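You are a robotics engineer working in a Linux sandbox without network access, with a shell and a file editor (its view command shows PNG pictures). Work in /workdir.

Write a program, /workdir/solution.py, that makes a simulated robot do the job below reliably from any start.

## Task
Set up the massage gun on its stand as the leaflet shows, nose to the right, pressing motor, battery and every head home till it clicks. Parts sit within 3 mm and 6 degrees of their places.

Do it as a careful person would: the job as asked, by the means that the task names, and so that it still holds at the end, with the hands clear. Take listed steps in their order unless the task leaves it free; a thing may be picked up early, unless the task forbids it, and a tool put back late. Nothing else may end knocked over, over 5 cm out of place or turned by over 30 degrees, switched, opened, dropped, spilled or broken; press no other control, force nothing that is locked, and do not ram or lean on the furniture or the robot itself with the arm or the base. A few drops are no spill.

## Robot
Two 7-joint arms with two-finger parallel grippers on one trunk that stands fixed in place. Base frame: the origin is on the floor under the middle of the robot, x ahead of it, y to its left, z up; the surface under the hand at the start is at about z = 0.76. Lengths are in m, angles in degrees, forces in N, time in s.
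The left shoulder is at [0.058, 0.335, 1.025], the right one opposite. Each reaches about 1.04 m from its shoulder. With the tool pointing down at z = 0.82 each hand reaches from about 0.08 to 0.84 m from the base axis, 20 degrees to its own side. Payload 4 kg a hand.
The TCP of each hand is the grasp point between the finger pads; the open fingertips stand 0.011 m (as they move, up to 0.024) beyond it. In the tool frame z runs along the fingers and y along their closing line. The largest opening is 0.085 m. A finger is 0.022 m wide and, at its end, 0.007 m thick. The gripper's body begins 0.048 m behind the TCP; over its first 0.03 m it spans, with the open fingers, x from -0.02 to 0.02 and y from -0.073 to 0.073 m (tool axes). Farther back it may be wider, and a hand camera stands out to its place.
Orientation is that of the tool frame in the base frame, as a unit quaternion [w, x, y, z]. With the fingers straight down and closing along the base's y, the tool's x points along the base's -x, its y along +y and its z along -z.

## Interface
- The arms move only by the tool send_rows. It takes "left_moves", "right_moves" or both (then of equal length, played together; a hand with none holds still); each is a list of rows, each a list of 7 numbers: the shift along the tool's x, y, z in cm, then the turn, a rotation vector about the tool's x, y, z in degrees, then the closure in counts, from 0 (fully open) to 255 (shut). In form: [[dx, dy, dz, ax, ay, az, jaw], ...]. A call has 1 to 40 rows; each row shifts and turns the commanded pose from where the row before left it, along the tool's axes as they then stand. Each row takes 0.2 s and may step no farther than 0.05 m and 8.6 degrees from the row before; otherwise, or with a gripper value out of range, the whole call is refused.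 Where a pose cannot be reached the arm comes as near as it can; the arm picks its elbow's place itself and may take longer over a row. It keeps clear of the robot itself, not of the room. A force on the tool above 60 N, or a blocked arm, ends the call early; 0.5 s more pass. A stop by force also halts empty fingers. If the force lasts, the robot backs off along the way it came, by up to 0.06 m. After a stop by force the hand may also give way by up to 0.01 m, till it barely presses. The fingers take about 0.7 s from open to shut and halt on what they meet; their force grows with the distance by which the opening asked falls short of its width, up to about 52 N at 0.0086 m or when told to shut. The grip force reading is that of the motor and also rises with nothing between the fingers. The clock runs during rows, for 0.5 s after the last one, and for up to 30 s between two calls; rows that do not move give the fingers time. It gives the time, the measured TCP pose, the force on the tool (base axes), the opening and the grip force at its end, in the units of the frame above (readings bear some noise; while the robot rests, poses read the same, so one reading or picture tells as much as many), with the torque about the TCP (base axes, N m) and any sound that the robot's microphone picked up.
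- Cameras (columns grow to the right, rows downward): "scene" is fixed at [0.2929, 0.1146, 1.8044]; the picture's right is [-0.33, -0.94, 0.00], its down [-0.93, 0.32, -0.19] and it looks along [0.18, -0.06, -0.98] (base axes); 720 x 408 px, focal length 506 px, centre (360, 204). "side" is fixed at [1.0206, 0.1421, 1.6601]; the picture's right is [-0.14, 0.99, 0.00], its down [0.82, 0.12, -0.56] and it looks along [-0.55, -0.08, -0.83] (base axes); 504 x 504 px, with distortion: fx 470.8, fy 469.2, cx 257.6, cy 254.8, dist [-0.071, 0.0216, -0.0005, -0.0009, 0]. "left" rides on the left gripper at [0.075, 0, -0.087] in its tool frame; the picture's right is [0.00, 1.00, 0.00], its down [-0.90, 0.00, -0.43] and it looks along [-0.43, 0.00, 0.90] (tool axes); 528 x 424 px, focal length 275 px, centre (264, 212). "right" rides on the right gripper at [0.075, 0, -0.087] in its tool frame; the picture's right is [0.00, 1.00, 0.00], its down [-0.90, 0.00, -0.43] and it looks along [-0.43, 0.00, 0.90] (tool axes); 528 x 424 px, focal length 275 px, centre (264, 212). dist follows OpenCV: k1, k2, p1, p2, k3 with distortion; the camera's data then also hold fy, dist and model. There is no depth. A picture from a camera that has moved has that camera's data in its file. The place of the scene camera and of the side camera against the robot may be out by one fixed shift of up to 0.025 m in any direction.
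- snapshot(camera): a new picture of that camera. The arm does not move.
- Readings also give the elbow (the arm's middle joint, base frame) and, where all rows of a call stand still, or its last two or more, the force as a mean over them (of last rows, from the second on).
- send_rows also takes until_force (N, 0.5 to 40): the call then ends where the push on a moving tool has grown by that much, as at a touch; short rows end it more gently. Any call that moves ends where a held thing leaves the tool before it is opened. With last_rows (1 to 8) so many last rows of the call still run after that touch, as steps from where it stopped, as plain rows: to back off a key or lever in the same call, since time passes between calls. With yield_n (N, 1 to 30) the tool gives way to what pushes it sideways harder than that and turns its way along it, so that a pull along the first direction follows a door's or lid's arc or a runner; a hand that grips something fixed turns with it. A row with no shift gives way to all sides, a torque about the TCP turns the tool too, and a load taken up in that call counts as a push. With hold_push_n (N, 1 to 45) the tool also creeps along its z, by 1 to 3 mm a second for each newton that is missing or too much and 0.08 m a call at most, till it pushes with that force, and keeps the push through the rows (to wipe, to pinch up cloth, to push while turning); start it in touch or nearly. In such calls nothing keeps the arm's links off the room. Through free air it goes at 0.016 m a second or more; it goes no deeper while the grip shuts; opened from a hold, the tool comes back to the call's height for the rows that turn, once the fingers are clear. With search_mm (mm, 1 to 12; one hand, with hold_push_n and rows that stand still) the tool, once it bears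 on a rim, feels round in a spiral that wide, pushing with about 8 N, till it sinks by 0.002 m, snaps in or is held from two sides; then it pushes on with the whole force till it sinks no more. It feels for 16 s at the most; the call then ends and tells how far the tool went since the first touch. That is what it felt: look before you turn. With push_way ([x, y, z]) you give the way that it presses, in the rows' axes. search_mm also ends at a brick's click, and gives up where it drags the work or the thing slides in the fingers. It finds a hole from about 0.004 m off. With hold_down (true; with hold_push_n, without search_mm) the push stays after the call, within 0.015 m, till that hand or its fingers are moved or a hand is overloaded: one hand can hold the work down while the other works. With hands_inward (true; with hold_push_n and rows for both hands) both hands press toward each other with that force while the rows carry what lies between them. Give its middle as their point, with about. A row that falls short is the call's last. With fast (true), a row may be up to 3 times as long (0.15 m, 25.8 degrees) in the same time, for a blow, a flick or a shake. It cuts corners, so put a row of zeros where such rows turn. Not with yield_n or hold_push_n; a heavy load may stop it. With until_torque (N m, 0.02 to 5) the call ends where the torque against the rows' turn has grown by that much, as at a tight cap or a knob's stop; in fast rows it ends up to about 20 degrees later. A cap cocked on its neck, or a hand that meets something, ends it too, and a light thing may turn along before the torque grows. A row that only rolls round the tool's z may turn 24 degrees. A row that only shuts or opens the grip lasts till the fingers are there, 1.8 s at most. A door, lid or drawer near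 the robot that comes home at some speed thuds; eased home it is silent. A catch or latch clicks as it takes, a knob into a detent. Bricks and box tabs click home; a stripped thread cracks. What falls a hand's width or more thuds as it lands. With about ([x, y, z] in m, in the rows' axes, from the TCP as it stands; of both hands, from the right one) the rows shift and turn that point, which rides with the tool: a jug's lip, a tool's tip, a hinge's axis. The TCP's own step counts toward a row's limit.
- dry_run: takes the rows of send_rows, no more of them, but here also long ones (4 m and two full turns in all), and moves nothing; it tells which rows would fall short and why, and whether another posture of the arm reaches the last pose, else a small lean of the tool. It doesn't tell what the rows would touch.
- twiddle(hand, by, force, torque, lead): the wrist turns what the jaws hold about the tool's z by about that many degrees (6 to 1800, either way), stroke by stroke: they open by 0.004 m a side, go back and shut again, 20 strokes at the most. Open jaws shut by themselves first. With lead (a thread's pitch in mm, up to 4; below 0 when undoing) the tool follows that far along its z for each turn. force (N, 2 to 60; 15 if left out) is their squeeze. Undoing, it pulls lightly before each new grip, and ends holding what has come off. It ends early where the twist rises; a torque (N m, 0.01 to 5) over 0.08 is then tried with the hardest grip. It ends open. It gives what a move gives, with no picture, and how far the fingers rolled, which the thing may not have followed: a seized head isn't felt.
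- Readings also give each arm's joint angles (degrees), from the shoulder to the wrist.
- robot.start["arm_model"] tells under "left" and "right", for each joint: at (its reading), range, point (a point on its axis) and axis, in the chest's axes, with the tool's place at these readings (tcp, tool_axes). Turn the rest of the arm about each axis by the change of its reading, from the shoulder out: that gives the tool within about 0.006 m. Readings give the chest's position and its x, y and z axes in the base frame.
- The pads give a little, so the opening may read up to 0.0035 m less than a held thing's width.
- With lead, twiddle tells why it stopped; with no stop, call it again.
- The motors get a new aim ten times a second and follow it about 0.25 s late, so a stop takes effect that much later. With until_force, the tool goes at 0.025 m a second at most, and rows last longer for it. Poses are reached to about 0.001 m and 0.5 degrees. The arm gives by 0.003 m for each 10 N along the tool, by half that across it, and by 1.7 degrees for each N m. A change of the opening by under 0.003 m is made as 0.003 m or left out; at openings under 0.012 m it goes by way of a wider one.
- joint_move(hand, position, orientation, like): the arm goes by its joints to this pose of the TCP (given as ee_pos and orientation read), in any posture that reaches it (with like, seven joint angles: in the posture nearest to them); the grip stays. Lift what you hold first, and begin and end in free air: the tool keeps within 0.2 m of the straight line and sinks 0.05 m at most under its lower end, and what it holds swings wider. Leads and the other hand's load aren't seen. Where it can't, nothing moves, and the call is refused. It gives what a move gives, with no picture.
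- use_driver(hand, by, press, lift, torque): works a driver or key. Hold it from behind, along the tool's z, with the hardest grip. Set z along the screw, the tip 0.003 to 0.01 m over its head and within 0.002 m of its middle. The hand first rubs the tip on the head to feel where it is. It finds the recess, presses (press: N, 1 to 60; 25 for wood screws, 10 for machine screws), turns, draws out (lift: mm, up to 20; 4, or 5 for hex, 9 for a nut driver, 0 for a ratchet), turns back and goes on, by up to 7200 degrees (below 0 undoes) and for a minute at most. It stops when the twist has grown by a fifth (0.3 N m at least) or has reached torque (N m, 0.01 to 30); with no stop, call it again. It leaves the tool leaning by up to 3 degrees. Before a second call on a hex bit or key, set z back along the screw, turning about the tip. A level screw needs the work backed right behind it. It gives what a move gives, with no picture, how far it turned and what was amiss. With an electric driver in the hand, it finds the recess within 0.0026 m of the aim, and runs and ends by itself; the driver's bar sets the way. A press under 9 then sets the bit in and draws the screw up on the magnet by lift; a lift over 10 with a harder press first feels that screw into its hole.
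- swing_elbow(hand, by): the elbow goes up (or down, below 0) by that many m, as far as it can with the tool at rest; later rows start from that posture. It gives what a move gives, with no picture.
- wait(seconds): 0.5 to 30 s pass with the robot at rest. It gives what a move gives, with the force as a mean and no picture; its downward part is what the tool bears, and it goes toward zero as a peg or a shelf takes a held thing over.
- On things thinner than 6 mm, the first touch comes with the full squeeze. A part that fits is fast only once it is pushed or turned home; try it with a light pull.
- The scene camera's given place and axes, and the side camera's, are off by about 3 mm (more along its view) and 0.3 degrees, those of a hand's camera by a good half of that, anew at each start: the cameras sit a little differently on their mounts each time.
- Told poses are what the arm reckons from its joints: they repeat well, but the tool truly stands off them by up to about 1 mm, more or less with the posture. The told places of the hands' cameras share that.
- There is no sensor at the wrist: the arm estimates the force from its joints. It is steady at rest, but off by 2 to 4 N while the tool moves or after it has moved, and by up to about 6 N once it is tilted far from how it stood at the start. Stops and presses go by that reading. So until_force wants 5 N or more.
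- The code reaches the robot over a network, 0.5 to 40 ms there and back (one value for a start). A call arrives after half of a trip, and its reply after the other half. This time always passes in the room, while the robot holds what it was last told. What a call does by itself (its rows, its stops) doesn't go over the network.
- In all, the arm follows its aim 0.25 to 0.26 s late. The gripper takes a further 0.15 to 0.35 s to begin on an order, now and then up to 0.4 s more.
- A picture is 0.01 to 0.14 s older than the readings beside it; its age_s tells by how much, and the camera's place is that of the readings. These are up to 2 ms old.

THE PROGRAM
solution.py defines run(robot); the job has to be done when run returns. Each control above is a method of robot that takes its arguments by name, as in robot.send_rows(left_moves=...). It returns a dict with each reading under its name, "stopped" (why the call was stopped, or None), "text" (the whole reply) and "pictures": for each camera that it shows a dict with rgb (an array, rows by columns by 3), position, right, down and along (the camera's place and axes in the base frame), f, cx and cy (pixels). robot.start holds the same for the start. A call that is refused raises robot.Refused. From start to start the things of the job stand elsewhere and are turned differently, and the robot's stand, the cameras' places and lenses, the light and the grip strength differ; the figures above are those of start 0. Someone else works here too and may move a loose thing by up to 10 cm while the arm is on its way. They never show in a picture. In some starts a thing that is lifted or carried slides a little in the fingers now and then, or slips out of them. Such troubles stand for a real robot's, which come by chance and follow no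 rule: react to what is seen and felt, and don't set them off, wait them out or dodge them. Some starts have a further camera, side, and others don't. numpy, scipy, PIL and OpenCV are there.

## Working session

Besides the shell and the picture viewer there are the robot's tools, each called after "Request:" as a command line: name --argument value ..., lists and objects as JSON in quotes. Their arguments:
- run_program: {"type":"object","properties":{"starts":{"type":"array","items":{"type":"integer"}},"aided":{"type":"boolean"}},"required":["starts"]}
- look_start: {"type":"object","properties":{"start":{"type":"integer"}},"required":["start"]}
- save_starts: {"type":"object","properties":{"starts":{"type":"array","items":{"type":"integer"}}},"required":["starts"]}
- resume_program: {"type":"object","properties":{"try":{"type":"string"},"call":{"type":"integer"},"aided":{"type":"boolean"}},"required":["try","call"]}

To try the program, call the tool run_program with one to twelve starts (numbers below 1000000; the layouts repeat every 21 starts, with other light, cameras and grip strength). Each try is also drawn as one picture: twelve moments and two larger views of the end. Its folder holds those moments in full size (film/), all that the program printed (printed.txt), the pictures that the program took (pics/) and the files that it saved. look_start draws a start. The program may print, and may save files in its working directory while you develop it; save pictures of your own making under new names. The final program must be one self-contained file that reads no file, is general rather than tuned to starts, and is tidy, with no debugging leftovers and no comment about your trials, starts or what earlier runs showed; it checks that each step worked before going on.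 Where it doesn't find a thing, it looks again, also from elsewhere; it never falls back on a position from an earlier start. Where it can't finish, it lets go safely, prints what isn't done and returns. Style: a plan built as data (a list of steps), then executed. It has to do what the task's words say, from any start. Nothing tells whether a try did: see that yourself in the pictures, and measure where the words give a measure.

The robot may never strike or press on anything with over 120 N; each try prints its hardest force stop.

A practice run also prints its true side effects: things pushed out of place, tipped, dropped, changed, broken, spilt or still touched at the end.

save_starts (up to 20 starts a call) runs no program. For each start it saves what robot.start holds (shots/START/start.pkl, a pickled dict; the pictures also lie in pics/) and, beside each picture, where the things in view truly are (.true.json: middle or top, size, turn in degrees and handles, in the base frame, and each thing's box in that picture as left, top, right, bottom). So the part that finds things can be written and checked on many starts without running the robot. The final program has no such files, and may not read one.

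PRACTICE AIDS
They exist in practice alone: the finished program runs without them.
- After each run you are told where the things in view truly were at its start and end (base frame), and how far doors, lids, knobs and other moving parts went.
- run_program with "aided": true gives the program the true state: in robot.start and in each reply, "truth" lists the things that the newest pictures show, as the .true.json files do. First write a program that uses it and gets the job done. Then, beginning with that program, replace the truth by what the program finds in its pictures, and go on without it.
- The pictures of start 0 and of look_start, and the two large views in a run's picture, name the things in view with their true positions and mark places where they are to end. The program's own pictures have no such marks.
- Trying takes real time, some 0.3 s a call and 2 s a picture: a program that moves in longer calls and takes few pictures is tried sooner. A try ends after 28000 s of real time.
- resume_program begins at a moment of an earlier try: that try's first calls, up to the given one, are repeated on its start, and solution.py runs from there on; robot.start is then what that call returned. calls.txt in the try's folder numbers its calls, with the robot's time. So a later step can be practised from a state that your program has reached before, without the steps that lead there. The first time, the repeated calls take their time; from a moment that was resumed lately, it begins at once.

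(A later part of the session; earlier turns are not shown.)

```bash
cd /workdir; cat src/c_vision.py
```

```text
# ---------------------------------------------------------------- seeing

# Each paint's hue and its spread in degrees, then its ranges of saturation and of value.
PAINTS = {
    "blue": (218, 16, 0.37, 2, 0.18, 2), "red": (1, 11, 0.38, 2, 0.18, 2),
    "green": (140, 22, 0.3, 2, 0.13, 2), "yellow": (49, 12, 0.45, 2, 0.25, 2),
    "orange": (23, 9, 0.56, 2, 0.25, 2), "teal": (181, 17, 0.3, 2, 0.13, 2),
    "wood": (36, 18, 0.15, 0.7, 0.16, 2),
    "cream": (0, 200, -1, 0.36, 0.33, 2), "white": (0, 200, -1, 0.17, 0.42, 2),
    "silver": (0, 200, -1, 0.2, 0.24, 2), "grey": (0, 200, -1, 0.2, 0.1, 0.8),
    "steel": (0, 200, -1, 0.27, 0.06, 2), "black": (0, 200, -1, 0.4, -1, 0.37),
}
DULL = ("black", "grey", "silver", "steel")
BRIGHT = ("white", "silver", "steel", "cream")
LOOK_ALIKES = {"white": BRIGHT, "silver": BRIGHT, "cream": BRIGHT + ("grey", "wood")}
STAND_TINT = (0.95, 0.99, 1.06)
SLACK = 0.13
SHADE = 0.005


def likeness(rgb, paint, slack=0.0):
    """How well, from 0 to 1, colours go with a paint; slack allows for glare and shade."""
    hue, saturation, value = np.moveaxis(cv2.cvtColor(np.ascontiguousarray(rgb), cv2.COLOR_RGB2HSV), -1, 0)
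    middle, spread, dullest, fullest, darkest, brightest = PAINTS[paint]
    margins = [(spread - np.abs((hue - middle + 180) % 360 - 180)) / 10,
               (saturation - dullest) / 0.14, (fullest - saturation * np.minimum(1, value / 0.2)) / 0.14,
               (value - darkest * (1 - 2.5 * slack)) / 0.12, (brightest + slack - value) / 0.16]
    if paint == "cream":
        margins.append(((rgb[..., :2].mean(-1) - rgb[..., 2]) / (value + 0.01) + 0.035) / 0.04)
    return np.clip(0.5 + np.min(margins, axis=0), 0, 1)


class Lens:
    """What has been learnt about a hand's camera: how it sits and its colour cast."""

    def __init__(self):
        self.mount = np.eye(4)
        self.gains = np.ones(3, np.float32)


class View:
    """A picture, the pose of its camera and the parts of the robot that may be in it."""

    def __init__(self, picture, lens, robot_parts):
        axes = np.column_stack([picture["right"], picture["down"], picture["along"]])
        self.told = pose_of(Rotation.from_matrix(axes).as_matrix(), picture["position"])
        self.lens, self.robot_parts = lens, robot_parts
        self.error = np.eye(4)
        self.rgb = np.asarray(picture["rgb"], np.float32) / 255
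        self.size = np.array(self.rgb.shape[1::-1])
        self.focal = picture["f"]
        self.middle = np.array([picture["cx"], picture["cy"]]) - 0.5

    @property
    def pose(self):
        return self.told @ self.lens.mount @ self.error

    @property
    def eye(self):
        return self.pose[:3, 3]

    def as_told(self, pose):
        """A pose as the arm that carries this camera reckons it."""
        return self.told @ self.lens.mount @ inverse(self.pose) @ pose

    def project(self, points):
        local = moved(inverse(self.pose), points)
        return local[..., :2] / np.maximum(local[..., 2:], 1e-3) * self.focal + self.middle

    def inside(self, pixels, border=3):
        return ((pixels > border) & (pixels < self.size - 1 - border)).all(-1)

    def rays(self, pixels):
        return unit(np.c_[(pixels - self.middle) / self.focal, np.ones(len(pixels))]) @ self.pose[:3, :3].T

    def colours(self, pixels):
        pixels = np.clip(pixels, -9, 9999).astype(np.float32)
        return cv2.remap(self.rgb, pixels, None, cv2.INTER_LINEAR, borderMode=cv2.BORDER_REPLICATE) * self.lens.gains

    def mask(self, solids, pose, grow=0):
        """Where in the picture some pieces lie."""
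        mask = np.zeros(self.rgb.shape[:2], np.uint8)
        for solid in solids:
            points = moved(pose, solid.points)
            points = points[(points - self.eye) @ self.pose[:3, 2] > 0.02]
            if len(points) > 2:
                cv2.fillConvexPoly(mask, cv2.convexHull(self.project(points).round().astype(np.int32)), 1)
        return cv2.dilate(mask, np.ones((2 * grow + 1,) * 2, np.uint8)) > 0

    def overhead(self, image, points):
        """An image that goes with the picture, read at a grid of points; NaN where they are unseen."""
        image = image.astype(np.float32)
        for body in self.robot_parts:
            image[self.mask(body.solids, body.pose, 3)] = np.nan
        pixels = np.clip(self.project(points), -9, 9999).astype(np.float32)
        return cv2.remap(image, pixels, None, cv2.INTER_LINEAR, borderValue=(np.nan,) * 3)


def first_hits(bodies, eye, rays):
    """For each ray: how far off the first piece is, and that piece."""
    depths, pieces = [np.full((1, len(rays)), 9.0)], [None]
    for body in bodies:
        towards = body.centre() - eye
        if (towards @ towards - (rays @ towards) ** 2).min() < np.sum((body.high - body.middle) ** 2):
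            depths.append(body.entries(eye, rays))
            pieces += body.solids
    depths = np.vstack(depths)
    return depths.min(0), np.array(pieces)[depths.argmin(0)]


def outline(body, view, others):
    """Points on the visible borders of a body's paints: places, normals in the picture, paints within and beyond.

    Borders against the same paint, and those in the deep shade of a finger, are left out.
    """
    points, normals, owners = [], [], []
    for solid in body.solids:
        corners = moved(body.pose, solid.points)
        if solid.paint is None or ((corners - view.eye) @ view.pose[:3, 2]).min() < 0.01:
            continue
        pixels = view.project(corners)
        ring = cv2.convexHull(pixels.astype(np.float32), returnPoints=False)[:, 0]
        edges = np.roll(pixels[ring], -1, 0) - pixels[ring]
        lengths = np.linalg.norm(edges, axis=1) + 1e-9
        count = int(np.clip(lengths.sum() / 3, 10, 70))
        marks = np.interp((np.arange(count) + 0.5) / count * lengths.sum(),
                          np.r_[0, np.cumsum(lengths)], np.arange(len(ring) + 1))
        edge, share = marks.astype(int), (marks % 1)[:, None]
        points.append(corners[ring[edge]] * (1 - share) + corners[np.roll(ring, -1)[edge]] * share)
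        normals.append(edges[edge][:, ::-1] * [1, -1] / lengths[edge, None])
        owners += [solid] * count
    if not owners:
        return np.zeros((0, 3)), np.zeros((0, 2)), np.array([]), np.array([])
    points, normals, owners = np.vstack(points), np.vstack(normals), np.array(owners)
    pixels, count = view.project(points), len(points)
    rays = view.rays(np.vstack([pixels - 0.8 * normals, pixels + 1.5 * normals]))
    own_depths, own = first_hits([body], view.eye, rays)
    depths, foreign = first_hits([b for b in others + view.robot_parts if b.name != body.name], view.eye, rays)
    paints = np.array([solid.paint for solid in owners])
    beyond = np.array([solid and solid.paint for solid in np.where(own_depths < depths, own, foreign)[count:]])
    in_front = own_depths[:count] < np.minimum(depths[:count], depths[count:]) + 0.003
    lit = clearance([b for b in view.robot_parts if b.name == "hand"], points[:, None], 0.01) > SHADE
    keep = view.inside(pixels) & (own[:count] == owners) & (beyond != paints) & in_front & lit
    return points[keep], normals[keep], paints[keep], beyond[keep]


Edges = namedtuple("Edges", "points normals offsets weights evidence")


def find_edges(body, view, others, reach):
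    """Where the picture shows a body's outline, searched for up to `reach` m to both sides of it."""
    points, normals, paints, beyond = outline(body, view, others)
    if not len(points):
        return Edges(points, normals, *np.zeros((3, 0)))
    scale = view.focal / np.linalg.norm(points - view.eye, axis=1)
    spread = np.maximum(1.3, reach * scale / 2)[:, None]
    half = int(min(40, 2 * spread.max())) + 5
    steps = np.arange(-half, half + 1.0)
    lines = view.project(points)[:, None] + steps[:, None] * normals[:, None]
    tangents = (normals[:, ::-1] * [1, -1])[:, None]
    colours = (view.colours(lines - 0.8 * tangents) + view.colours(lines + 0.8 * tangents)) / 2
    match, loose_match = np.zeros((2, *colours.shape[:2]), np.float32)
    for paint in set(paints):
        match[paints == paint] = likeness(colours[paints == paint], paint)
        loose_match[paints == paint] = likeness(colours[paints == paint], paint, SLACK)
    within = (np.roll(loose_match, 2, 1) + np.roll(loose_match, 3, 1)) / 2
    without = (np.roll(match, -2, 1) + np.roll(match, -3, 1)) / 2
    slope = np.linalg.norm(np.roll(colours, -1, 1) - np.roll(colours, 1, 1)
                           + 0.4 * (np.roll(colours, -2, 1) - np.roll(colours, 2, 1)), axis=-1)
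    before, after = np.roll(slope, 1, 1), np.roll(slope, -1, 1)
    contrast = np.linalg.norm(np.roll(colours, -2, 1) + np.roll(colours, -3, 1)
                              - np.roll(colours, 2, 1) - np.roll(colours, 3, 1), axis=-1) / 2
    dull = (np.isin(paints, DULL) | (paints == "white") & (beyond == "grey"))[:, None]
    quality = contrast ** 2 / (contrast ** 2 + 0.1 ** 2) * within * (1 - np.where(dull, 0.6, 0.9) * without)
    quality *= (slope >= before) & (slope > after) & (np.abs(steps) < half - 2) & view.inside(lines, 1)
    score = quality * np.exp(-0.5 * (steps / spread) ** 2)
    best = np.arange(len(points)), score.argmax(1)
    fine = (after - before)[best] / (2 * np.maximum((2 * slope - before - after)[best], 1e-6))
    evidence = score[best] - (1 - within[:, half]) - np.where(dull[:, 0], 0, (within * without)[:, half])
    return Edges(points, normals, steps[best[1]] + np.clip(fine, -0.5, 0.5), np.sqrt(score * quality)[best], evidence)


def leeway(millimetres, degrees):
    """How far a pose may be out, along and about its own axes."""
    return np.diag(np.r_[np.broadcast_to(millimetres, 3) * MM, np.radians(np.broadcast_to(degrees, 3))])


FREE, UPRIGHT, STEADY = leeway(15, 25), leeway((15, 15, 2), (1, 1, 25)), leeway((3, 3, 0.3), (0.1, 0.1, 1))
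ARM_ERROR, MOUNT_ERROR = leeway(0.6, 0.08), leeway(2, 0.2)
Fit = namedtuple("Fit", "body evidence quality")


def fit(guesses, views, others, reaches, calibrate=False):
    """Moves bodies, each given with its leeway, till their outlines lie on the pictures' edges.

    The views may shift a little too; with `calibrate`, so may the cameras on their mounts.
    """
    bodies = [body for body, _ in guesses]
    lenses = list(dict.fromkeys(view.lens for view in views)) if calibrate else []
    scales = block_diag(*[give for _, give in guesses], *[ARM_ERROR] * len(views), *[MOUNT_ERROR] * len(lenses))
    state = np.zeros((len(scales) // 6, 6))
    first_view, first_lens = len(bodies), len(bodies) + len(views)
    for i, lens in enumerate(lenses):
        state[first_lens + i] = twist_of(lens.mount)
    for view in views:
        view.error = np.eye(4)
    for reach in reaches:
        rows, offsets, weights, tolerances, evidence = [], [], [], [], [[] for _ in bodies]
        for (b, body), (v, view) in itertools.product(enumerate(bodies), enumerate(views)):
            edges = find_edges(body, view, others + bodies[:b] + bodies[b + 1:], reach)
            local = moved(inverse(view.pose), edges.points)
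            slant = -np.sum(edges.normals * local[:, :2], axis=1) / local[:, 2]
            gradient = np.c_[edges.normals, slant] * view.focal / local[:, 2:]
            own = gradient @ view.pose[:3, :3].T @ body.pose[:3, :3]
            row = np.zeros((len(local), len(state), 6))
            row[:, b] = np.c_[own, np.cross(moved(inverse(body.pose), edges.points) - body.middle, own)]
            row[:, first_view + v] = -np.c_[gradient, np.cross(local, gradient)]
            if calibrate:
                row[:, first_lens + lenses.index(view.lens)] = row[:, first_view + v]
            rows.append(row.reshape(len(local), state.size) @ scales)
            offsets.append(edges.offsets)
            weights.append(edges.weights)
            tolerances.append(np.maximum(0.5, reach * view.focal / local[:, 2] / 4))
            evidence[b] += list(edges.evidence)
        rows, offsets, weights, tolerances = map(np.concatenate, (rows, offsets, weights, tolerances))
        step = np.zeros(state.size)
        for widen in (3, 2, 1, 1):
            trust = weights / (1 + ((offsets - rows @ step) / (widen * tolerances)) ** 2) / (2 * tolerances) ** 2
            step = np.linalg.solve(rows.T * trust @ rows + np.eye(state.size),
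                                   rows.T * trust @ offsets - np.linalg.solve(scales, state.ravel()))
        step = (scales @ step).reshape(-1, 6)
        state += step
        bodies = [body.at(body.pose @ shift(body.middle) @ twist(change) @ shift(-body.middle))
                  for body, change in zip(bodies, step)]
        for view, error in zip(views, state[first_view:]):
            view.error = twist(error)
        for lens, mount in zip(lenses, state[first_lens:]):
            lens.mount = twist(mount)
    return [Fit(body, np.sum(found), np.sum(found) / max(len(found), 25)) for body, found in zip(bodies, evidence)]


CERTAIN, FAIR, LIKELY = 0.5, 0.3, 0.15
COARSE = (0.016, 0.012, 0.008)
FINE = (0.008, 0.005, 0.003, 0.002, 0.0015, 0.0015)


def best_fit(guesses, views, others, rounds=(COARSE, FINE), judge=lambda found: found):
    """The fit that the pictures bear out best among several guesses at one thing."""
    fits = []
    for reaches in rounds:
        fits = [(judge(fit([guess], views, others, reaches)[0]), guess[1]) for guess in guesses]
        fits.sort(key=lambda pair: -pair[0].evidence)
        guesses = [(found.body, give) for found, give in fits[:5]]
    return fits[0][0] if fits else None


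CELL = 0.005
NEARBY = 0.16
GRID = np.stack(np.meshgrid(np.arange(0.35, 1.1, CELL), np.arange(-0.75, 0.8, CELL), [0.0], indexing="ij"), -1)[:, :, 0]


def paint_maps(views, paint, heights, ignore=()):
    """For each height, a map of how well the views agree on a paint; that of known bodies is left out."""
    layers = []
    for view in views:
        image = likeness(cv2.blur(view.rgb * view.lens.gains, (2, 2)), paint)
        for body in ignore:
            image[view.mask([s for s in body.solids if s.paint in LOOK_ALIKES.get(paint, [paint])], body.pose, 1)] = 0
        points = np.concatenate([GRID + height * Z for height in heights])
        layers.append(view.overhead(image, points).reshape(len(heights), *GRID.shape[:2]))
    return (np.nansum(layers, 0) / np.maximum(np.isfinite(layers).sum(0), min(2, len(views)))).astype(np.float32)


def peaks(scores, count, spacing):
    """The layer and the place of the highest points in a stack of maps."""
    scores = scores.copy()
    for _ in range(count):
        layer, i, j = np.unravel_index(scores.argmax(), scores.shape)
        if scores[layer, i, j] < 0.05:
            return
        yield layer, GRID[i, j]
        scores[:, np.linalg.norm(GRID - GRID[i, j], axis=-1) < spacing] = 0


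def search(views, body, pieces, base, headings, ignore=()):
    """Likely poses of a large upright body that stands at a known height, by the paints of some pieces."""
    size = int(np.linalg.norm(body.high[:2]) / CELL) + 8
    offsets = np.stack(np.meshgrid(*[np.arange(-size, size + 1) * CELL] * 2, [0.0], indexing="ij"), -1)[:, :, 0]
    scores = np.zeros((len(headings), *GRID.shape[:2]), np.float32)
    for solid in pieces:
        low, high = solid.low[2], solid.high[2]
        levels = np.arange(high - min(0.01, (high - low) / 2), low, -0.06)
        for level, layer in zip(levels, paint_maps(views, solid.paint, base + levels, ignore)):
            for score, heading in zip(scores, headings):
                local = offsets @ turn(Z, heading)[:3, :3] + level * Z
                gaps = (local @ solid.normals.T + solid.offsets)[..., np.abs(solid.normals[:, 2]) < 0.9].max(-1)
                inner, outer = (gaps < 0.003) & (gaps > -0.025), (gaps > 0.003) & (gaps < 0.025)
                kernel = (inner / inner.sum() - outer / outer.sum()) / len(levels) / len(pieces)
                score += cv2.filter2D(layer, -1, kernel.astype(np.float32))
    guesses = [body.at(shift(place + base * Z) @ turn(Z, headings[i])) for i, place in peaks(scores, 12, 0.025)]
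    return [guess for guess in guesses if guess.solids[0].paint == "wood" or all(
        np.linalg.norm(guess.centre() - known.centre()) > 0.18 for known in ignore)][:8]


def sightings(views, paint, heights, ignore, near, foot=0):
    """Points where the views agree on a small patch of a paint, best with black `foot` m under it."""
    scores = np.array([cv2.GaussianBlur(layer, (0, 0), 0.006 / CELL) - cv2.GaussianBlur(layer, (0, 0), 0.022 / CELL)
                       for layer in paint_maps(views, paint, heights, ignore)])
    if foot:
        scores *= 0.3 + 0.7 * np.minimum(*(paint_maps(views, "black", heights - share * foot) for share in (0.7, 1.3)))
    if near is not None:
        scores[:, np.linalg.norm(GRID[..., :2] - near[:2], axis=-1) > NEARBY] = 0
    count = 3 if paint not in BRIGHT + DULL else 16 if foot else 6
    return [place + heights[i] * Z for i, place in peaks(scores, count, 0.03)]


def heaps(views, board):
    """Large coloured things beside the board, such as cloth, as blocks to keep off."""
    found = []
    for paint in ("red", "blue", "green"):
        patches = (paint_maps(views, paint, [TABLE_Z + 0.03])[0] > 0.55).astype(np.uint8)
        patches[board.gaps((GRID + (TABLE_Z + 0.005) * Z).reshape(-1, 3), 0.01).reshape(patches.shape) < 0] = 0
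        count, labels = cv2.connectedComponents(cv2.morphologyEx(patches, cv2.MORPH_OPEN, np.ones((3, 3))))
        for cells in (GRID[labels == label] / MM for label in range(1, count)):
            if len(cells) * CELL ** 2 > 0.006:
                middle = cells.mean(0)
                points = np.vstack([cells, cells + 70 * Z, middle + 0.7 * (cells - middle) + 115 * Z])
                found.append(Body(f"heap {len(found)}", [Solid(points)], shift(TABLE_Z * Z)))
    return found


def balance(views, stand):
    """Sets each camera's colour gains by the grey of the stand."""
    spots = moved(stand.pose, [(x * MM, 0, STAND_HEIGHT * MM) for x in range(-140, 141, 10)])
    for lens in {view.lens for view in views}:
        lens.gains = np.ones(3, np.float32)
        greys = np.vstack([view.overhead(view.rgb, spots[None])[0] for view in views if view.lens is lens])
        greys = greys[(greys.max(1) < 0.9) & (greys.min(1) > 0.1)]
        if len(greys) > 10:
            lens.gains = np.float32(STAND_TINT / np.median(greys / greys.mean(1, keepdims=True), axis=0))


def ground(point, known):
    """The spot on the table, the board or the stand that lies under a point."""
    floors = [body for body in known if body.name in ("board", "stand")]
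    depth = first_hits(floors, point, -Z[None])[0][0]
    return point - min(depth, point[2] - TABLE_Z) * Z


def seats_of(name, known):
    """Where a part may stand: in the board's holders, or in its place but not pressed home."""
    world = {body.name: body for body in known}
    holders = {"motor": [(*PEG, 26)], "battery": [], "handle": []}.get(name, [(x, y, 20) for x, y in HOLDERS])
    seats = [world["board"].pose @ shift(np.array(holder) * MM) for holder in holders]
    if SOCKETS[name][0] in world:
        seats += [place_of(name, world) @ shift(rise * Z) for rise in (0, 0.008)]
    return [seat for seat in seats if seat[2, 2] > 0.97]


def settled(part):
    """A part and its leeway for a fit; one that stands about upright is taken to stand quite so."""
    if part.pose[2, 2] < 0.98:
        return part, FREE
    return part.at(frame(Z, part.pose[:3, 0], part.centre()) @ shift(-part.middle)), UPRIGHT


def misfit(part, known, seats):
    """By how much a part floats over what is known or sinks into it."""
    if any(np.linalg.norm(part.pose[:3, 3] - seat[:3, 3]) < 0.008 for seat in seats) and part.pose[2, 2] > 0.97:
        return 0.0
    points = moved(part.pose, part.corners)
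    return abs(min(clearance(known, points), points[:, 2].min() - TABLE_Z))


def locate(part, views, known, near=None):
    """The best fit of a part: tried where it was, in the holders, and wherever its paint shows."""
    kind = PARTS[part.name]
    patch = np.array(kind.patch) * MM
    seats = seats_of(part.name, known)
    standing = [turn(Z, angle) for angle in range(0, kind.symmetry or 1, 45)]

    def as_before():
        return [] if part.pose is None else [settled(part)]

    def in_holders():
        return [(part.at(seat @ attitude), UPRIGHT) for seat in seats for attitude in standing]

    def standing_free():
        foot = patch[2] - part.solids[0].centre[2] if part.name in WELLS else 0
        points = sightings(views, kind.paint, TABLE_Z + patch[2] + np.arange(0, 0.05, 0.007), known, near, foot)
        feet = [point - patch[2] * Z for point in points] + [ground(point, known) for point in points if foot]
        return [(part.at(shift(point) @ attitude), UPRIGHT if i >= len(points) else FREE)
                for i, point in enumerate(feet) for attitude in standing]

    def fallen_over(attitudes=kind.rests, count=None):
        points = sightings(views, kind.paint, TABLE_Z + np.arange(0.012, 0.085, 0.009), known, near)
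        return [(part.at(shift(point) @ turn(Z, heading) @ attitude @ shift(-patch)), FREE)
                for point in points[:count] for heading in range(0, 360, 30) for attitude in attitudes]

    def leaning():
        return fallen_over([turn(X, tilt) @ spun for tilt in (50, 90, 125) for spun in standing[::2]], 1)

    def judge(found):
        doubt = np.clip((misfit(found.body, known, seats) - 0.004) / 0.008, 0, 1)
        return Fit(found.body, *(value - doubt * abs(value) for value in found[1:]))

    best = None
    for stage in (as_before, in_holders, standing_free, fallen_over, leaning):
        guesses = [(guess, give) for guess, give in stage() if clearance(known, guess.centre()[None]) > 0
                   and (near is None or np.linalg.norm(guess.centre() - near) < NEARBY)]
        found = best_fit(guesses, views, known, judge=judge)
        if found and (best is None or found.evidence > best.evidence):
            best = found
        if best and best.quality > (CERTAIN if stage not in (as_before, in_holders) or kind.paint not in DULL else FAIR):
            break
    return best
```

```bash
cd /workdir; cat src/f_eyes.py; cat dev/off.py
```

```text
# ------------------------------------------------- keeping track of things

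WIDE = (0.04, 0.025, 0.016)
LEVEL = leeway((15, 15, 0.3), (0.05, 0.05, 10))
# Each large thing's pieces, those that it is searched by, the height of its foot in mm and its likely headings.
SCENERY = {
    "stand": (stand_solids(), range(1, 12, 2), BOARD_HEIGHT, range(0, 360, 5)),
    "board": (board_solids(), [0], 0, range(-180, 0, 3)),
    "box": (box_solids(), [0, 1], 0, range(-90, 90, 6)),
    "leaflet": (leaflet_solids(), [0], 0, range(-150, -30, 4)),
}
EASIEST_FIRST = ("flat", "bullet", "fork", "wedge", "thumb", "motor", "cushion", "handle", "battery", "ball")
# Where the left camera looks from, and at what, to see the whole table; the right one mirrors it.
OVERVIEWS = np.array([[(0.62, 0.1, 1.24), (0.66, 0.12, 0.78)], [(0.38, 0.2, 1.25), (0.68, 0.18, 0.78)],
                      [(0.6, 0.5, 1.22), (0.72, 0.25, 0.78)]])
UNSEEN = Body("unseen", [block((400, 740), (-900, 900), (0, 170)), block((740, 1300), (-900, 900), (0, 280))],
              shift(TABLE_Z * Z))
SIGHT_LINES = np.array([direction(a, e) for a in range(0, 360, 30) for e in (20, 35, 50, 65)] + [direction(0, 88)])
LITTER = Body("litter", [block((400, 1300), (-900, 900), (0, 45))], shift(TABLE_Z * Z))
HOST_GIVE = {"handle": leeway((0.6, 0.6, 0.3), (0.3, 0.3, 0.01)), "motor": leeway((1.5, 1.5, 0.5), (0.6, 0.6, 5))}
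SEATED = leeway(2, (2, 2, 10))
# How a part may slip between the pads, in the tool's axes: a little, and by the steps that are tried besides.
PINCHED, PINCHED_BALL = leeway((3, 0.5, 3), (2, 6, 2)), leeway((3, 0.5, 3), 6)
SLIPS = ([turn(Y, way * angle) for angle in (10, 20, 32, 46) for way in (1, -1)]
         + [shift(way * step * axis) for axis in (X, Z) for step in (0.006, 0.012) for way in (1, -1)])


def apart(a, b):
    return np.linalg.norm(a.centre() - b.centre())


def play(part, pads):
    """The leeway of a part that is pinched between pads at a pose."""
    axes = part.pose[:3, :3].T @ pads[:3, :3]
    lever = np.cross(np.eye(3), moved(inverse(pads), part.centre())).T
    return np.block([[axes, axes @ lever], [np.zeros((3, 3)), axes]]) @ (PINCHED_BALL if part.name == "ball" else PINCHED)


class Eyes:
    """Keeps what the rig knows of the things up to date."""

    def __init__(self, rig):
        self.rig, self.world = rig, rig.world
        self.seated = []
        self.last_seen = {}

    def others(self, *names):
        return [body for name, body in self.world.items() if name not in names and body.solids[0].paint]

    def loose(self):
        return [name for name in PARTS if name in self.world and name not in self.seated]

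    def update(self, body):
        """Takes a thing's new pose; what is seated on it goes along."""
        before, self.world[body.name] = self.world.get(body.name), body
        for rider in (self.world[name] for name in self.seated if SOCKETS[name][0] == body.name):
            self.update(rider.at(body.pose @ inverse(before.pose) @ rider.pose))

    def forget(self, part):
        self.last_seen[part.name] = ground(part.centre(), self.others(part.name)) + 0.02 * Z
        self.world.pop(part.name, None)

    def close_view(self, points, sides, distance, hiding, earlier=(), lowest=30, **options):
        """A picture of some points from where the bodies hide least of them, unlike the earlier views."""
        target = (points.min(0) + points.max(0)) / 2
        eyes, costs = [], []
        for line in SIGHT_LINES[SIGHT_LINES[:, 2] > np.sin(np.radians(lowest))]:
            eye = target + distance * line
            lengths = np.linalg.norm(points - eye, axis=1)
            hidden = np.mean(first_hits(hiding, eye, unit(points - eye))[0] < lengths - 0.002)
            alike = sum(2 * max(0, 1 - angle_between(line, view.eye - target) / 60) for view in earlier)
            for stretch in (1, 1.3, 1.7):
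                eyes.append(target + distance * stretch * line)
                costs.append(4 * hidden + alike + stretch - 1)
        return self.rig.look(sides, target, eyes, costs, **options)

    def close_views(self, body, count, sides=SIDES, distance=0.19, earlier=()):
        points = moved(body.pose, body.corners[::len(body.corners) // 40 + 1])
        views = list(earlier)
        for _ in range(count):
            views.append(self.close_view(points, sides, distance, self.others(body.name), views, keep_clear=[LITTER]))
        return views

    def overviews(self, scatter):
        """Pictures of the whole table, taken from well above whatever may stand on it."""
        views = []
        for side, mirror in zip(SIDES, ([1, 1, 1], [1, -1, 1])):
            for eye, target in OVERVIEWS * mirror:
                offsets = self.rig.random.normal(0, scatter, 3) + np.r_[[0 * Z], 0.05 * np.eye(3), -0.05 * np.eye(3)]
                views.append(self.rig.look([side], target, eye + offsets, np.sign(np.arange(len(offsets))), [UNSEEN]))
        return views

    def find_large(self, name, views):
        solids, marks, foot, headings = SCENERY[name]
        known = [self.world[earlier] for earlier in itertools.takewhile(name.__ne__, SCENERY) if earlier in self.world]
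        guesses = search(views, Body(name, solids), [solids[i] for i in marks], TABLE_Z + foot * MM, headings, known)
        return best_fit([(guess, LEVEL) for guess in guesses], views, known, (WIDE, FINE[:4]))

    def find_part(self, name, views, near=None):
        found = locate(self.world.get(name) or Body(name, part_solids(name)), views, self.others(name), near)
        if found and found.quality > 0:
            self.world[name] = found.body

    def survey(self):
        """Finds everything on the table, and learns from the stand's rings how the cameras sit."""
        views = []
        if not self.world:
            self.world["unseen"] = UNSEEN
        for scatter in (0, 0.03, 0.05):
            views += self.overviews(scatter)
            stand = self.find_large("stand", views)
            if stand and stand.quality > LIKELY:
                break
        else:
            raise Trouble("the stand is nowhere to be seen")
        self.world.pop("unseen", None)
        self.update(stand.body)
        balance(views, stand.body)
        for name in list(SCENERY)[1:]:
            found = self.find_large(name, views)
            if found:
                self.world[name] = found.body
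        self.world.update({heap.name: heap for heap in heaps(views, self.world["board"])})
        self.verify(views)
        held = [load.name for load in self.rig.loads.values()]
        for name in EASIEST_FIRST:
            if name not in self.seated + held:
                self.find_part(name, views)
        for side in SIDES:
            views += self.close_views(self.world["stand"], 2, [side], 0.25)
        self.update(fit([(self.world["stand"], LEVEL)], views, self.others("stand"), FINE, calibrate=True)[0].body)
        self.update(fit([(self.world["board"], LEVEL)], views, self.others("board"), FINE)[0].body)

    def verify(self, views):
        """Measures the seated parts; one that even a closer look doesn't bear out is lost, with what it carries."""
        for name in list(self.seated):
            part = self.world[name]
            found = fit([(part, SEATED)], views, self.others(name), FINE)[0]
            if found.quality < FAIR:
                found = fit([(part, SEATED)], self.close_views(part, 2), self.others(name), FINE)[0]
            if found.quality < 0 or SOCKETS[name][0] not in ["stand", *self.seated]:
                self.seated.remove(name)
                self.forget(part)
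            else:
                self.update(found.body)

    def look_over(self):
        """Measures the stand and all that is seated on it."""
        views = self.close_views(self.world["stand"], 3, distance=0.3)
        self.update(fit([(self.world["stand"], STEADY)], views, self.others("stand"), FINE)[0].body)
        self.verify(views)

    def search_near(self, name):
        if name in self.last_seen:
            area = Body(name, [block((-80, 80), (-80, 80), (0, 20))], shift(self.last_seen[name]))
            self.find_part(name, self.close_views(area, 3, distance=0.34), self.last_seen[name])

    def search_everywhere(self, name):
        self.find_part(name, self.overviews(0.03))

    def inspect(self, name):
        """Measures a loose part from close by, searching ever more widely if it isn't where it was."""
        for find, enough in ((None, LIKELY), (self.search_near, LIKELY / 2), (self.search_everywhere, LIKELY / 2)):
            if find:
                find(name)
            for _ in range(2):
                guess = self.world.get(name)
                if guess is None:
                    break
                views = self.close_views(guess, 2)
                found = locate(guess, views, self.others(name), guess.centre())
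                if found is None or found.quality < enough:
                    self.forget(guess)
                    break
                self.world[name] = found.body
                if apart(found.body, guess) < 0.03:
                    self.check_neighbours(found.body, views)
                    return views
        raise Trouble(f"the {name} is nowhere to be seen")

    def check_neighbours(self, part, views):
        for neighbour in [self.world[name] for name in self.loose() if name != part.name]:
            if apart(neighbour, part) < 0.12:
                found = locate(neighbour, views, self.others(neighbour.name), neighbour.centre())
                if found and found.quality > FAIR:
                    self.update(found.body)

    def follow_stand(self, guess):
        """Measures the stand and the board after the stand was pushed to about some pose."""
        self.update(self.world["stand"].at(guess))
        views = self.close_views(self.world["stand"], 3, distance=0.27)
        guesses = [(self.world["stand"].at(guess @ turn(Z, angle)), LEVEL) for angle in (0, 10, -10)]
        found = best_fit(guesses, views, self.others("stand"), (WIDE[1:], FINE))
        if found.quality < FAIR:
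            return self.survey()
        self.update(found.body)
        self.update(fit([(self.world["board"], LEVEL)], views, self.others("board"), FINE)[0].body)

    def measure(self, side, views):
        """Fits a held part together with what takes it; gives the part and how well its host was seen."""
        part, host = self.rig.load(side), SOCKETS[self.rig.loads[side].name][0]
        pads = self.rig.tool(side) @ shift((fingertip(self.rig.width(side)) - 0.008) * Z)
        guesses = [part.at(pads @ slip @ inverse(pads) @ part.pose) for slip in [np.eye(4), *SLIPS]]
        fits = [fit([(guess, play(guess, pads))], views, self.others(), FINE[1:-1])[0] for guess in guesses]
        part = max([fits[0]._replace(evidence=fits[0].evidence + 6), *fits[1:]], key=lambda found: found.evidence).body
        for names in dict.fromkeys([("stand",), tuple(dict.fromkeys(["stand", host]))]):
            guesses = [(self.world[name], HOST_GIVE.get(name, STEADY)) for name in names]
            held, *hosts = fit([(part, play(part, pads)), *guesses], views, self.others(*names), FINE[1:])
            for found in hosts:
                self.update(found.body)
        return held.body, hosts[-1].quality
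# offline helpers: loads the modules, logs and draws overlays
import sys,pickle,glob,time;sys.path[:0]=['/workdir','/workdir/dev']
for _f in sorted(glob.glob('/workdir/src/[a-z]_*.py')): exec(compile(open(_f).read(),_f,'exec'))
np.set_printoptions(precision=2,suppress=True,linewidth=200)
TN={'battery':'spare battery','handle':'gun handle','motor':'gun motor','stand':'gun stand','board':'drying board','box':'A-marked box','leaflet':'massage gun leaflet',**{n:n+' head' for n in list(HEADS)+['ball']}}
def solids_of(n): return SCENERY[n][0] if n in SCENERY else part_solids(n)
def rundir(r):
    return r if '/' in str(r) else sorted(glob.glob(f'/workdir/runs/010_start{r}'))[-1] if isinstance(r,int) else '/workdir/runs/'+r
def load(r,calibrated=False):
    d=rundir(r);L=pickle.load(open(d+'/log.pkl','rb'))
    class R: start=L['start']
    rig=Rig(R);V=[]
    if calibrated:
        for h,(m,g) in L['worlds'][-1]['lenses'].items(): rig.lenses[h].mount,rig.lenses[h].gains=m,g
    files=sorted((f for f in glob.glob(d+'/pics/*.png') or glob.glob(d.replace('/runs/','/keep/')+'/pics/*.png') if not f.split('/')[-1].startswith('000')),key=lambda f:int(f.split('/')[-1].split('_')[0]))
    files=files if len(files)==len(L['log']) else [None]*len(L['log'])
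    for l,f in zip(L['log'],files):
        if l['side']=='scene': continue
        rig.now=l['now'];pic=dict(l['pic'],rgb=cv2.imread(f)[:,:,::-1] if f else np.zeros((424,528,3),np.uint8))
        v=View(pic,rig.lenses[l['side']],rig.in_sight(l['side']));v.tag=l['tag'];v.side=l['side'];v.l=l;V.append(v)
    rig.now=L['start']
    return rig,V,L
def setworld(rig,w):
    rig.world.clear()
    for n,p in w['world'].items():
        if n.startswith('heap'):
            if 'heaps' in w: rig.world[n]=Body(n,[Solid(w['heaps'][n]*1000)],p)
        elif n in TN: rig.world[n]=Body(n,solids_of(n),p)
def err(b,T):
    t=T.get(TN.get(b.name))
    if t is None: return ''
    c=moved(b.pose,[0.003,0,0.033]) if b.name=='motor' else b.centre()
    return f"err{(c-t['centre'])*1000} tilt{angle_between(b.pose[:3,2],Z):.1f}/{t['tilt']}"
def draw(view,bodies,others=(),centre=None,half=70,zoom=4,reach=0.002,gam=0.7):
    c=view.project(bodies[0].centre() if centre is None else centre).round().astype(int)
    M=np.array([[zoom,0,(half-c[0])*zoom],[0,zoom,(half-c[1])*zoom]],float)
    im=cv2.warpAffine((view.rgb[:,:,::-1]**gam*255).astype(np.uint8),M,(int(2*half*zoom),)*2,flags=cv2.INTER_CUBIC)
    for b in bodies:
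        e=find_edges(b,view,[o for o in list(others)+list(bodies) if o is not b],reach)
        px=view.project(e.points)
        for p,n,o,w in zip(px,e.normals,e.offsets,e.weights):
            cv2.circle(im,tuple((M@[*p,1]).round().astype(int).tolist()),1,(255,0,255),-1)
            if w>0.15: cv2.circle(im,tuple((M@[*(p+n*o),1]).round().astype(int).tolist()),1,(0,255,0),-1)
    return im
def sheet(ims,cols,name='a'):
    ims=list(ims)+[np.zeros_like(ims[0])]*(-len(ims)%cols)
    cv2.imwrite(f'/workdir/v/{name}.png',np.vstack([np.hstack(ims[i:i+cols]) for i in range(0,len(ims),cols)]))
def yaw(P): return np.degrees(np.arctan2(P[1,0],P[0,0]))
class Kin:
    """kinematic stand-in: joint_move only"""
    class Refused(Exception): pass
    def __init__(s,rig,pic=None): s.rig=rig;s.moves=[];s.pic=pic
    def joint_move(s,hand,position,orientation,like):
        n=dict(s.rig.now);s.moves.append((hand,np.abs(np.array(like)-n[hand+'_joint angles']).max().round()))
        n.update({hand+'_joint angles':like,hand+'_ee_pos':position,hand+'_orientation':orientation,'stopped':None,'text':''});return n
    def wait(s,seconds): return dict(s.rig.now,text='')
    def snapshot(s,camera):
        T=s.rig.tool(camera)@CAMERA_MOUNT
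        return {'pictures':{camera:dict(rgb=np.zeros((424,528,3),np.uint8),f=275,cx=264,cy=212,position=T[:3,3],right=T[:3,0],down=T[:3,1],along=T[:3,2])}}
def at_view(rig,v,L):
    rig.now=v.l['now'];setworld(rig,dict(v.l,heaps=L['worlds'][0]['heaps']));rig.loads={h:Body(n,solids_of(n),p) for h,(n,p) in v.l['loads'].items()}
    rig.aims={h:rig.tool(h) for h in SIDES};v.robot_parts=rig.in_sight(v.side);rig.robot=Kin(rig)
def job_at(rig):
    j=Job.__new__(Job);j.rig=rig;j.world=rig.world;j.eyes=Eyes(rig);j.failed_grips=[];j.doubted={};j.outdated=False;return j

def at_world(rig,w):
    rig.now=w['now'];setworld(rig,w);rig.loads={h:Body(n,solids_of(n),p) for h,(n,p) in w.get('loads',{}).items()}
    rig.aims={h:rig.tool(h) for h in SIDES};rig.robot=Kin(rig)
```

```bash
cd /workdir; cat dev/trace.py; cat dev/wrap.py | head -40; grep -n 'cushion' runs/018_start10/notes.txt | cut -c1-220 | head -60
```

```text
TN={'battery':'spare battery','handle':'gun handle','motor':'gun motor','stand':'gun stand','board':'drying board','box':'A-marked box','leaflet':'massage gun leaflet',**{n:n+' head' for n in list(HEADS)+['ball']}}
def v1(v,k=1000): return '['+' '.join(f'{x*k:.1f}' for x in v)+']'
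def err(b):
    t=Dev.T.get(TN.get(b.name))
    c=moved(b.pose,[0.014,0,0.033]) if b.name=='motor' else b.centre()
    return '' if t is None else f"err{v1(c-t['centre'])} t{angle_between(b.pose[:3,2],Z):.0f}/{t['tilt']}"
def _trace(cls,name,show=None,tag=False):
    fn=getattr(cls,name) if cls else globals()[name]
    def w(*a,**k):
        if tag: Dev.tag=name+' '+' '.join(x for x in a if isinstance(x,str))
        r=fn(*a,**k)
        if show:
            try:
                text=show(r,*a,**k)
                if text is not None: note(name,text)
            except Exception: note(traceback.format_exc())
        return r
    setattr(cls,name,w) if cls else globals().__setitem__(name,w)
_ti=Trouble.__init__
def _t(self,*a): _ti(self,*a);note('!!',*a);keep_world('trouble '+str(a[0]))
Trouble.__init__=_t
def _move(r,rig,name,*a):
    m,d=r
    if m is None: return 'NONE'
    if isinstance(m,Shove): return f'{m.name} SHOVE {m.side[0]}{m.cost:.1f} {v1(m.offset)} z{v1(m.tool[:3,2],1)}'
    g=m.grip;c=g[:3,3]+g[:3,2]*fingertip(m.width)
    return f"{m.name} {'direct' if d else 'DETOUR'} {m.side[0]}{m.cost:.1f} p{angle_between(-g[:3,2],Z):.0f} z{c[2]*1000:.0f} w{m.width*1000:.0f}+{(m.opening-m.width)*1000:.0f}"
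def _dv(pose,goal,part): return '%.1fmm %.1fdeg'%tuple(np.multiply(deviation(pose,goal,part),[1000,1]))
_trace(None,'next_move',_move)
_trace(None,'locate',lambda r,p,*a,**k:f"{p.name} q{r.quality:.2f} {err(r.body)}" if r else p.name+' none')
_trace(Eyes,'survey',lambda r,e:keep_world('survey'),True)
_trace(Eyes,'inspect',None,True)
_trace(Eyes,'follow_stand',lambda r,e,g:f"{_dv(e.world['stand'].pose,g,Body('motor',stand_solids()))} {angle_between(e.world['stand'].pose[:3,0],-Y):.1f} {err(e.world['stand'])} board {err(e.world['board'])}",True)
_trace(Eyes,'measure',lambda r,e,side,views:f"{r[0].name} n{len(views)} host{r[1]:.2f} chg {_dv(r[0].pose,e.rig.load(side).pose,r[0])} off{v1(moved(inverse(place_of(r[0].name,e.world)),r[0].pose[:3,3]))} {deviation(r[0].pose,place_of(r[0].name,e.world),r[0])[1]:.1f}deg {err(r[0])}")
_trace(Job,'grasp',lambda r,j,m,v:f"{m.name} w{j.rig.width(m.side)*1000:.1f}/{m.width*1000:.0f} {err(j.world[m.name])}",True)
_trace(Job,'lay_down',lambda *a:'',True)
_trace(Job,'steady',lambda r,j,*a:r,True)
_trace(Rig,'lead',lambda r,rig,side,a,b:f"{side} {np.degrees(b-a).round().astype(int)} off {np.degrees(rig.posture(side)-b).round().astype(int)}")
def _ver(r,e,views):
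    keep_world('verify')
    if e.seated: return ' '.join(f"{n}:{_dv(e.world[n].pose,place_of(n,e.world),e.world[n])}" for n in e.seated)
_trace(Eyes,'verify',_ver);_trace(Eyes,'look_over',None,True)
_g=Job.grasp
def _grasp(j,m,v):
    lg=j.let_go
    def spy(side,*a):
        t=j.failed_grips[-1];note('MISS',m.name,'off(tool)',v1((inverse(t)@j.rig.tool(side))[:3,3]),'F',v1(j.rig.force(side),1),f"w{j.rig.width(side)*1000:.1f}",'z',v1(t[:3,2],1),err(j.world[m.name]));lg(side,*a)
    j.let_go=spy
    try: return _g(j,m,v)
    finally: del j.let_go
Job.grasp=_grasp
def _tb(name):
    fn=getattr(Job,name)
    def w(*a):
        try: return fn(*a)
        except Trouble: raise
        except Exception: note(traceback.format_exc());raise
    setattr(Job,name,w)
for _n in ('survey','face','install','mend','withdraw','check'): _tb(_n)
_trace(Job,'insert',lambda r,j,s:keep_world('insert'),True)
_trace(Job,'install',lambda r,j,n:None if (n in Dev.done) else (Dev.done.add(n) or 'DONE '+n));Dev.done=set()
def _felt(name):
    fn=getattr(Job,name)
    def p(j,side,home,up,*a):
        rig=j.rig;call=rig.call;log=[]
        def state(): 
            d=rig.tool(side)[:3,3]-home[:3,3];return f"{d@up*1000:.1f}/{np.linalg.norm(d-up*(d@up))*1000:.1f}/{np.degrees(np.linalg.norm(twist_of(inverse(home)@rig.tool(side))[3:])):.1f}"
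        def c(control,**k):
            n=rig.clicks;r=call(control,**k);log.append(f"{k.get('until_force','FEEL')}:{state()}{' click' if rig.clicks>n else ''}{'' if r['stopped'] else ' nostop'}");return r
        rig.call=c;r=None
        try: r=fn(j,side,home,up,*a);return r
        finally: del rig.call;note(name,rig.loads[side].name,' | '.join(log),r)
    setattr(Job,name,p)
_felt('enter');_felt('press')
_run=run
def run(robot):
    try: _run(robot)
    except Exception: note(traceback.format_exc());print('EXC')
    keep_world('end');dump()


# ======================= development harness (never part of the final program)
import pickle,time,traceback
np.set_printoptions(precision=2,suppress=True,linewidth=200)
class Dev:
    log=[];T={};tag='';t0=time.time();rig=None;f=None;calls=0;worlds=[]
def note(*a):
    if Dev.f is None: Dev.f=open('notes.txt','w')
    print(f"[{Dev.calls} {Dev.rig.now['time_s'] if Dev.rig else 0:.0f}s]",*a,file=Dev.f,flush=True)
def lean(now): return {k:x for k,x in now.items() if k not in('pictures','truth','arm_model')}
class Spy:
    def __init__(s,robot):
        s.r=robot;s.Refused=robot.Refused;s.start=robot.start
        for t in robot.start.get('truth',[]) or []: Dev.T[t['name']]=t
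    def __getattr__(s,k):
        fn=getattr(s.r,k)
        def f(**a):
            Dev.calls+=1
            r=fn(**a)
            for t in r.get('truth',[]) or []: Dev.T[t['name']]=t
            if k=='snapshot':
                p=r['pictures'][a['camera']]
                Dev.log.append(dict(tag=Dev.tag,call=Dev.calls,side=a['camera'],pic={x:y for x,y in p.items() if x!='rgb'},now=lean(Dev.rig.now),truth=dict(Dev.T),
                    world={n:b.pose for n,b in Dev.rig.world.items()},loads={h:(b.name,b.pose) for h,b in Dev.rig.loads.items()}))
            else:
                stop=r.get('stopped') or ''
                if 'as much as was asked' in stop: stop='touch' if a.get('until_force') and not getattr(Dev.rig.call,'__name__','')=='c' else ''
                said=[l[:200] for l in r['text'].split('\n') if 'heard' in l and 'snap' not in l or 'reach' in l or 'search' in l or 'felt' in l]
                if stop or said: note('   *',k,a.get('until_force',''),stop[:150],*said)
            return r
        return f
_init=Rig.__init__
def _spy_init(self,robot):
    _init(self,Spy(robot));Dev.rig=self
Rig.__init__=_spy_init
def keep_world(tag):
    Dev.worlds.append(dict(tag=tag,call=Dev.calls,world={n:b.pose for n,b in Dev.rig.world.items()},heaps={n:b.corners for n,b in Dev.rig.world.items() if n.startswith('heap')},now=lean(Dev.rig.now),loads={h:(b.name,b.pose) for h,b in Dev.rig.loads.items()},truth=dict(Dev.T),lenses={h:(l.mount,l.gains) for h,l in Dev.rig.lenses.items()}))
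def dump():
    pickle.dump(dict(log=Dev.log,worlds=Dev.worlds,truth=Dev.T,start={k:x for k,x in Dev.rig.robot.start.items() if k not in('truth','pictures')}),open('log.pkl','wb'))
7:[18 36s] locate cushion q0.43 err[0.4 -2.6 0.9] t2/0
68:[416 861s] locate cushion q0.33 err[-0.1 -0.4 -0.4] t0/0
79:[454 935s] locate cushion q0.77 err[-0.3 -0.9 -0.5] t0/0
162:[891 1833s] locate cushion q0.21 err[-0.4 0.1 0.5] t0/0
171:[938 1912s] locate cushion q0.67 err[-0.8 -0.7 -0.4] t0/0
179:[985 1993s] locate cushion q0.52 err[-0.6 0.1 0.6] t0/0
180:[985 1993s] next_move cushion direct l0.3 p0 z33 w36+20
181:[995 2009s] grasp cushion w36.0/36 err[-0.5 0.1 0.4] t0/0
182:[1006 2026s] measure cushion n2 host0.46 chg 1.1mm 1.0deg off[1.5 1.5 59.7] 1.1deg err[0.2 -0.4 0.2] t1/0
183:[1011 2030s] measure cushion n2 host0.44 chg 1.5mm 11.6deg off[-6.0 -1.6 26.9] 11.3deg err[-0.2 0.7 -1.1] t11/1
184:[1011 2030s] !! the cushion has slid in the fingers
185:[1020 2040s] measure cushion n2 host0.44 chg 2.0mm 10.3deg off[7.1 2.9 60.7] 10.4deg err[0.5 -1.6 -1.1] t10/11
186:[1020 2040s] !! the cushion has slid in the fingers
187:[1028 2050s] measure cushion n2 host0.50 chg 1.2mm 0.9deg off[1.0 -0.1 59.6] 0.9deg err[0.3 -1.3 -1.9] t1/1
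188:[1033 2055s] measure cushion n2 host0.54 chg 1.2mm 10.8deg off[-6.1 -3.5 28.8] 10.9deg err[-0.3 0.2 -0.2] t11/1
189:[1033 2055s] !! the cushion has slid in the fingers
190:[1042 2065s] measure cushion n2 host0.50 chg 0.8mm 11.7deg off[5.8 4.0 61.3] 11.7deg err[0.3 -0.3 0.2] t12/11
191:[1042 2065s] !! the cushion has slid in the fingers
192:[1050 2074s] measure cushion n2 host0.51 chg 3.0mm 0.9deg off[1.3 0.8 57.8] 0.9deg err[0.3 -1.4 -1.8] t1/1
193:[1055 2078s] measure cushion n2 host0.55 chg 1.1mm 9.8deg off[-6.0 -3.3 28.5] 9.6deg err[0.5 -0.2 -0.6] t10/1
194:[1055 2078s] !! the cushion has slid in the fingers
195:[1064 2087s] measure cushion n2 host0.49 chg 2.2mm 9.8deg off[6.1 3.7 60.0] 9.5deg err[0.6 -1.7 -1.1] t9/9
196:[1064 2087s] !! the cushion has slid in the fingers
197:[1072 2094s] measure cushion n2 host0.53 chg 1.3mm 0.3deg off[0.2 1.2 59.2] 0.1deg err[0.2 -1.3 -1.6] t0/0
198:[1077 2099s] measure cushion n2 host0.55 chg 1.6mm 10.2deg off[-6.0 -3.2 28.2] 10.1deg err[0.3 0.4 -1.1] t10/0
199:[1077 2099s] !! the cushion has slid in the fingers
200:[1086 2109s] measure cushion n2 host0.60 chg 2.8mm 10.2deg off[7.1 3.4 59.7] 10.2deg err[0.8 -1.1 -1.5] t10/10
201:[1086 2109s] !! the cushion has slid in the fingers
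202:[1094 2117s] measure cushion n2 host0.54 chg 1.0mm 0.5deg off[0.3 0.1 59.0] 0.7deg err[0.9 -1.1 -1.8] t1/1
203:[1099 2122s] measure cushion n2 host0.50 chg 1.5mm 11.0deg off[-6.4 -3.2 29.0] 10.8deg err[0.5 0.5 -1.4] t11/0
204:[1099 2122s] !! the cushion has slid in the fingers
205:[1101 2125s] !! the cushion has slid in the fingers
211:[1120 2160s] locate cushion q0.14 err[-205.7 713.0 754.6] t78/90
212:[1120 2160s] next_move cushion DETOUR r5.8 p45 z41 w36+20
213:[1127 2174s] locate cushion q0.00 err[-114.8 636.9 801.0] t103/90
214:[1137 2189s] locate cushion q0.00 err[-188.0 653.3 773.9] t92/90
215:[1155 2228s] locate cushion q0.03 err[-185.9 686.2 795.1] t78/90
216:[1162 2244s] locate cushion q0.00 err[-132.8 658.8 783.0] t18/90
217:[1162 2244s] !! the cushion is nowhere to be seen
285:[1475 2976s] !! out of place: ball, cushion
```

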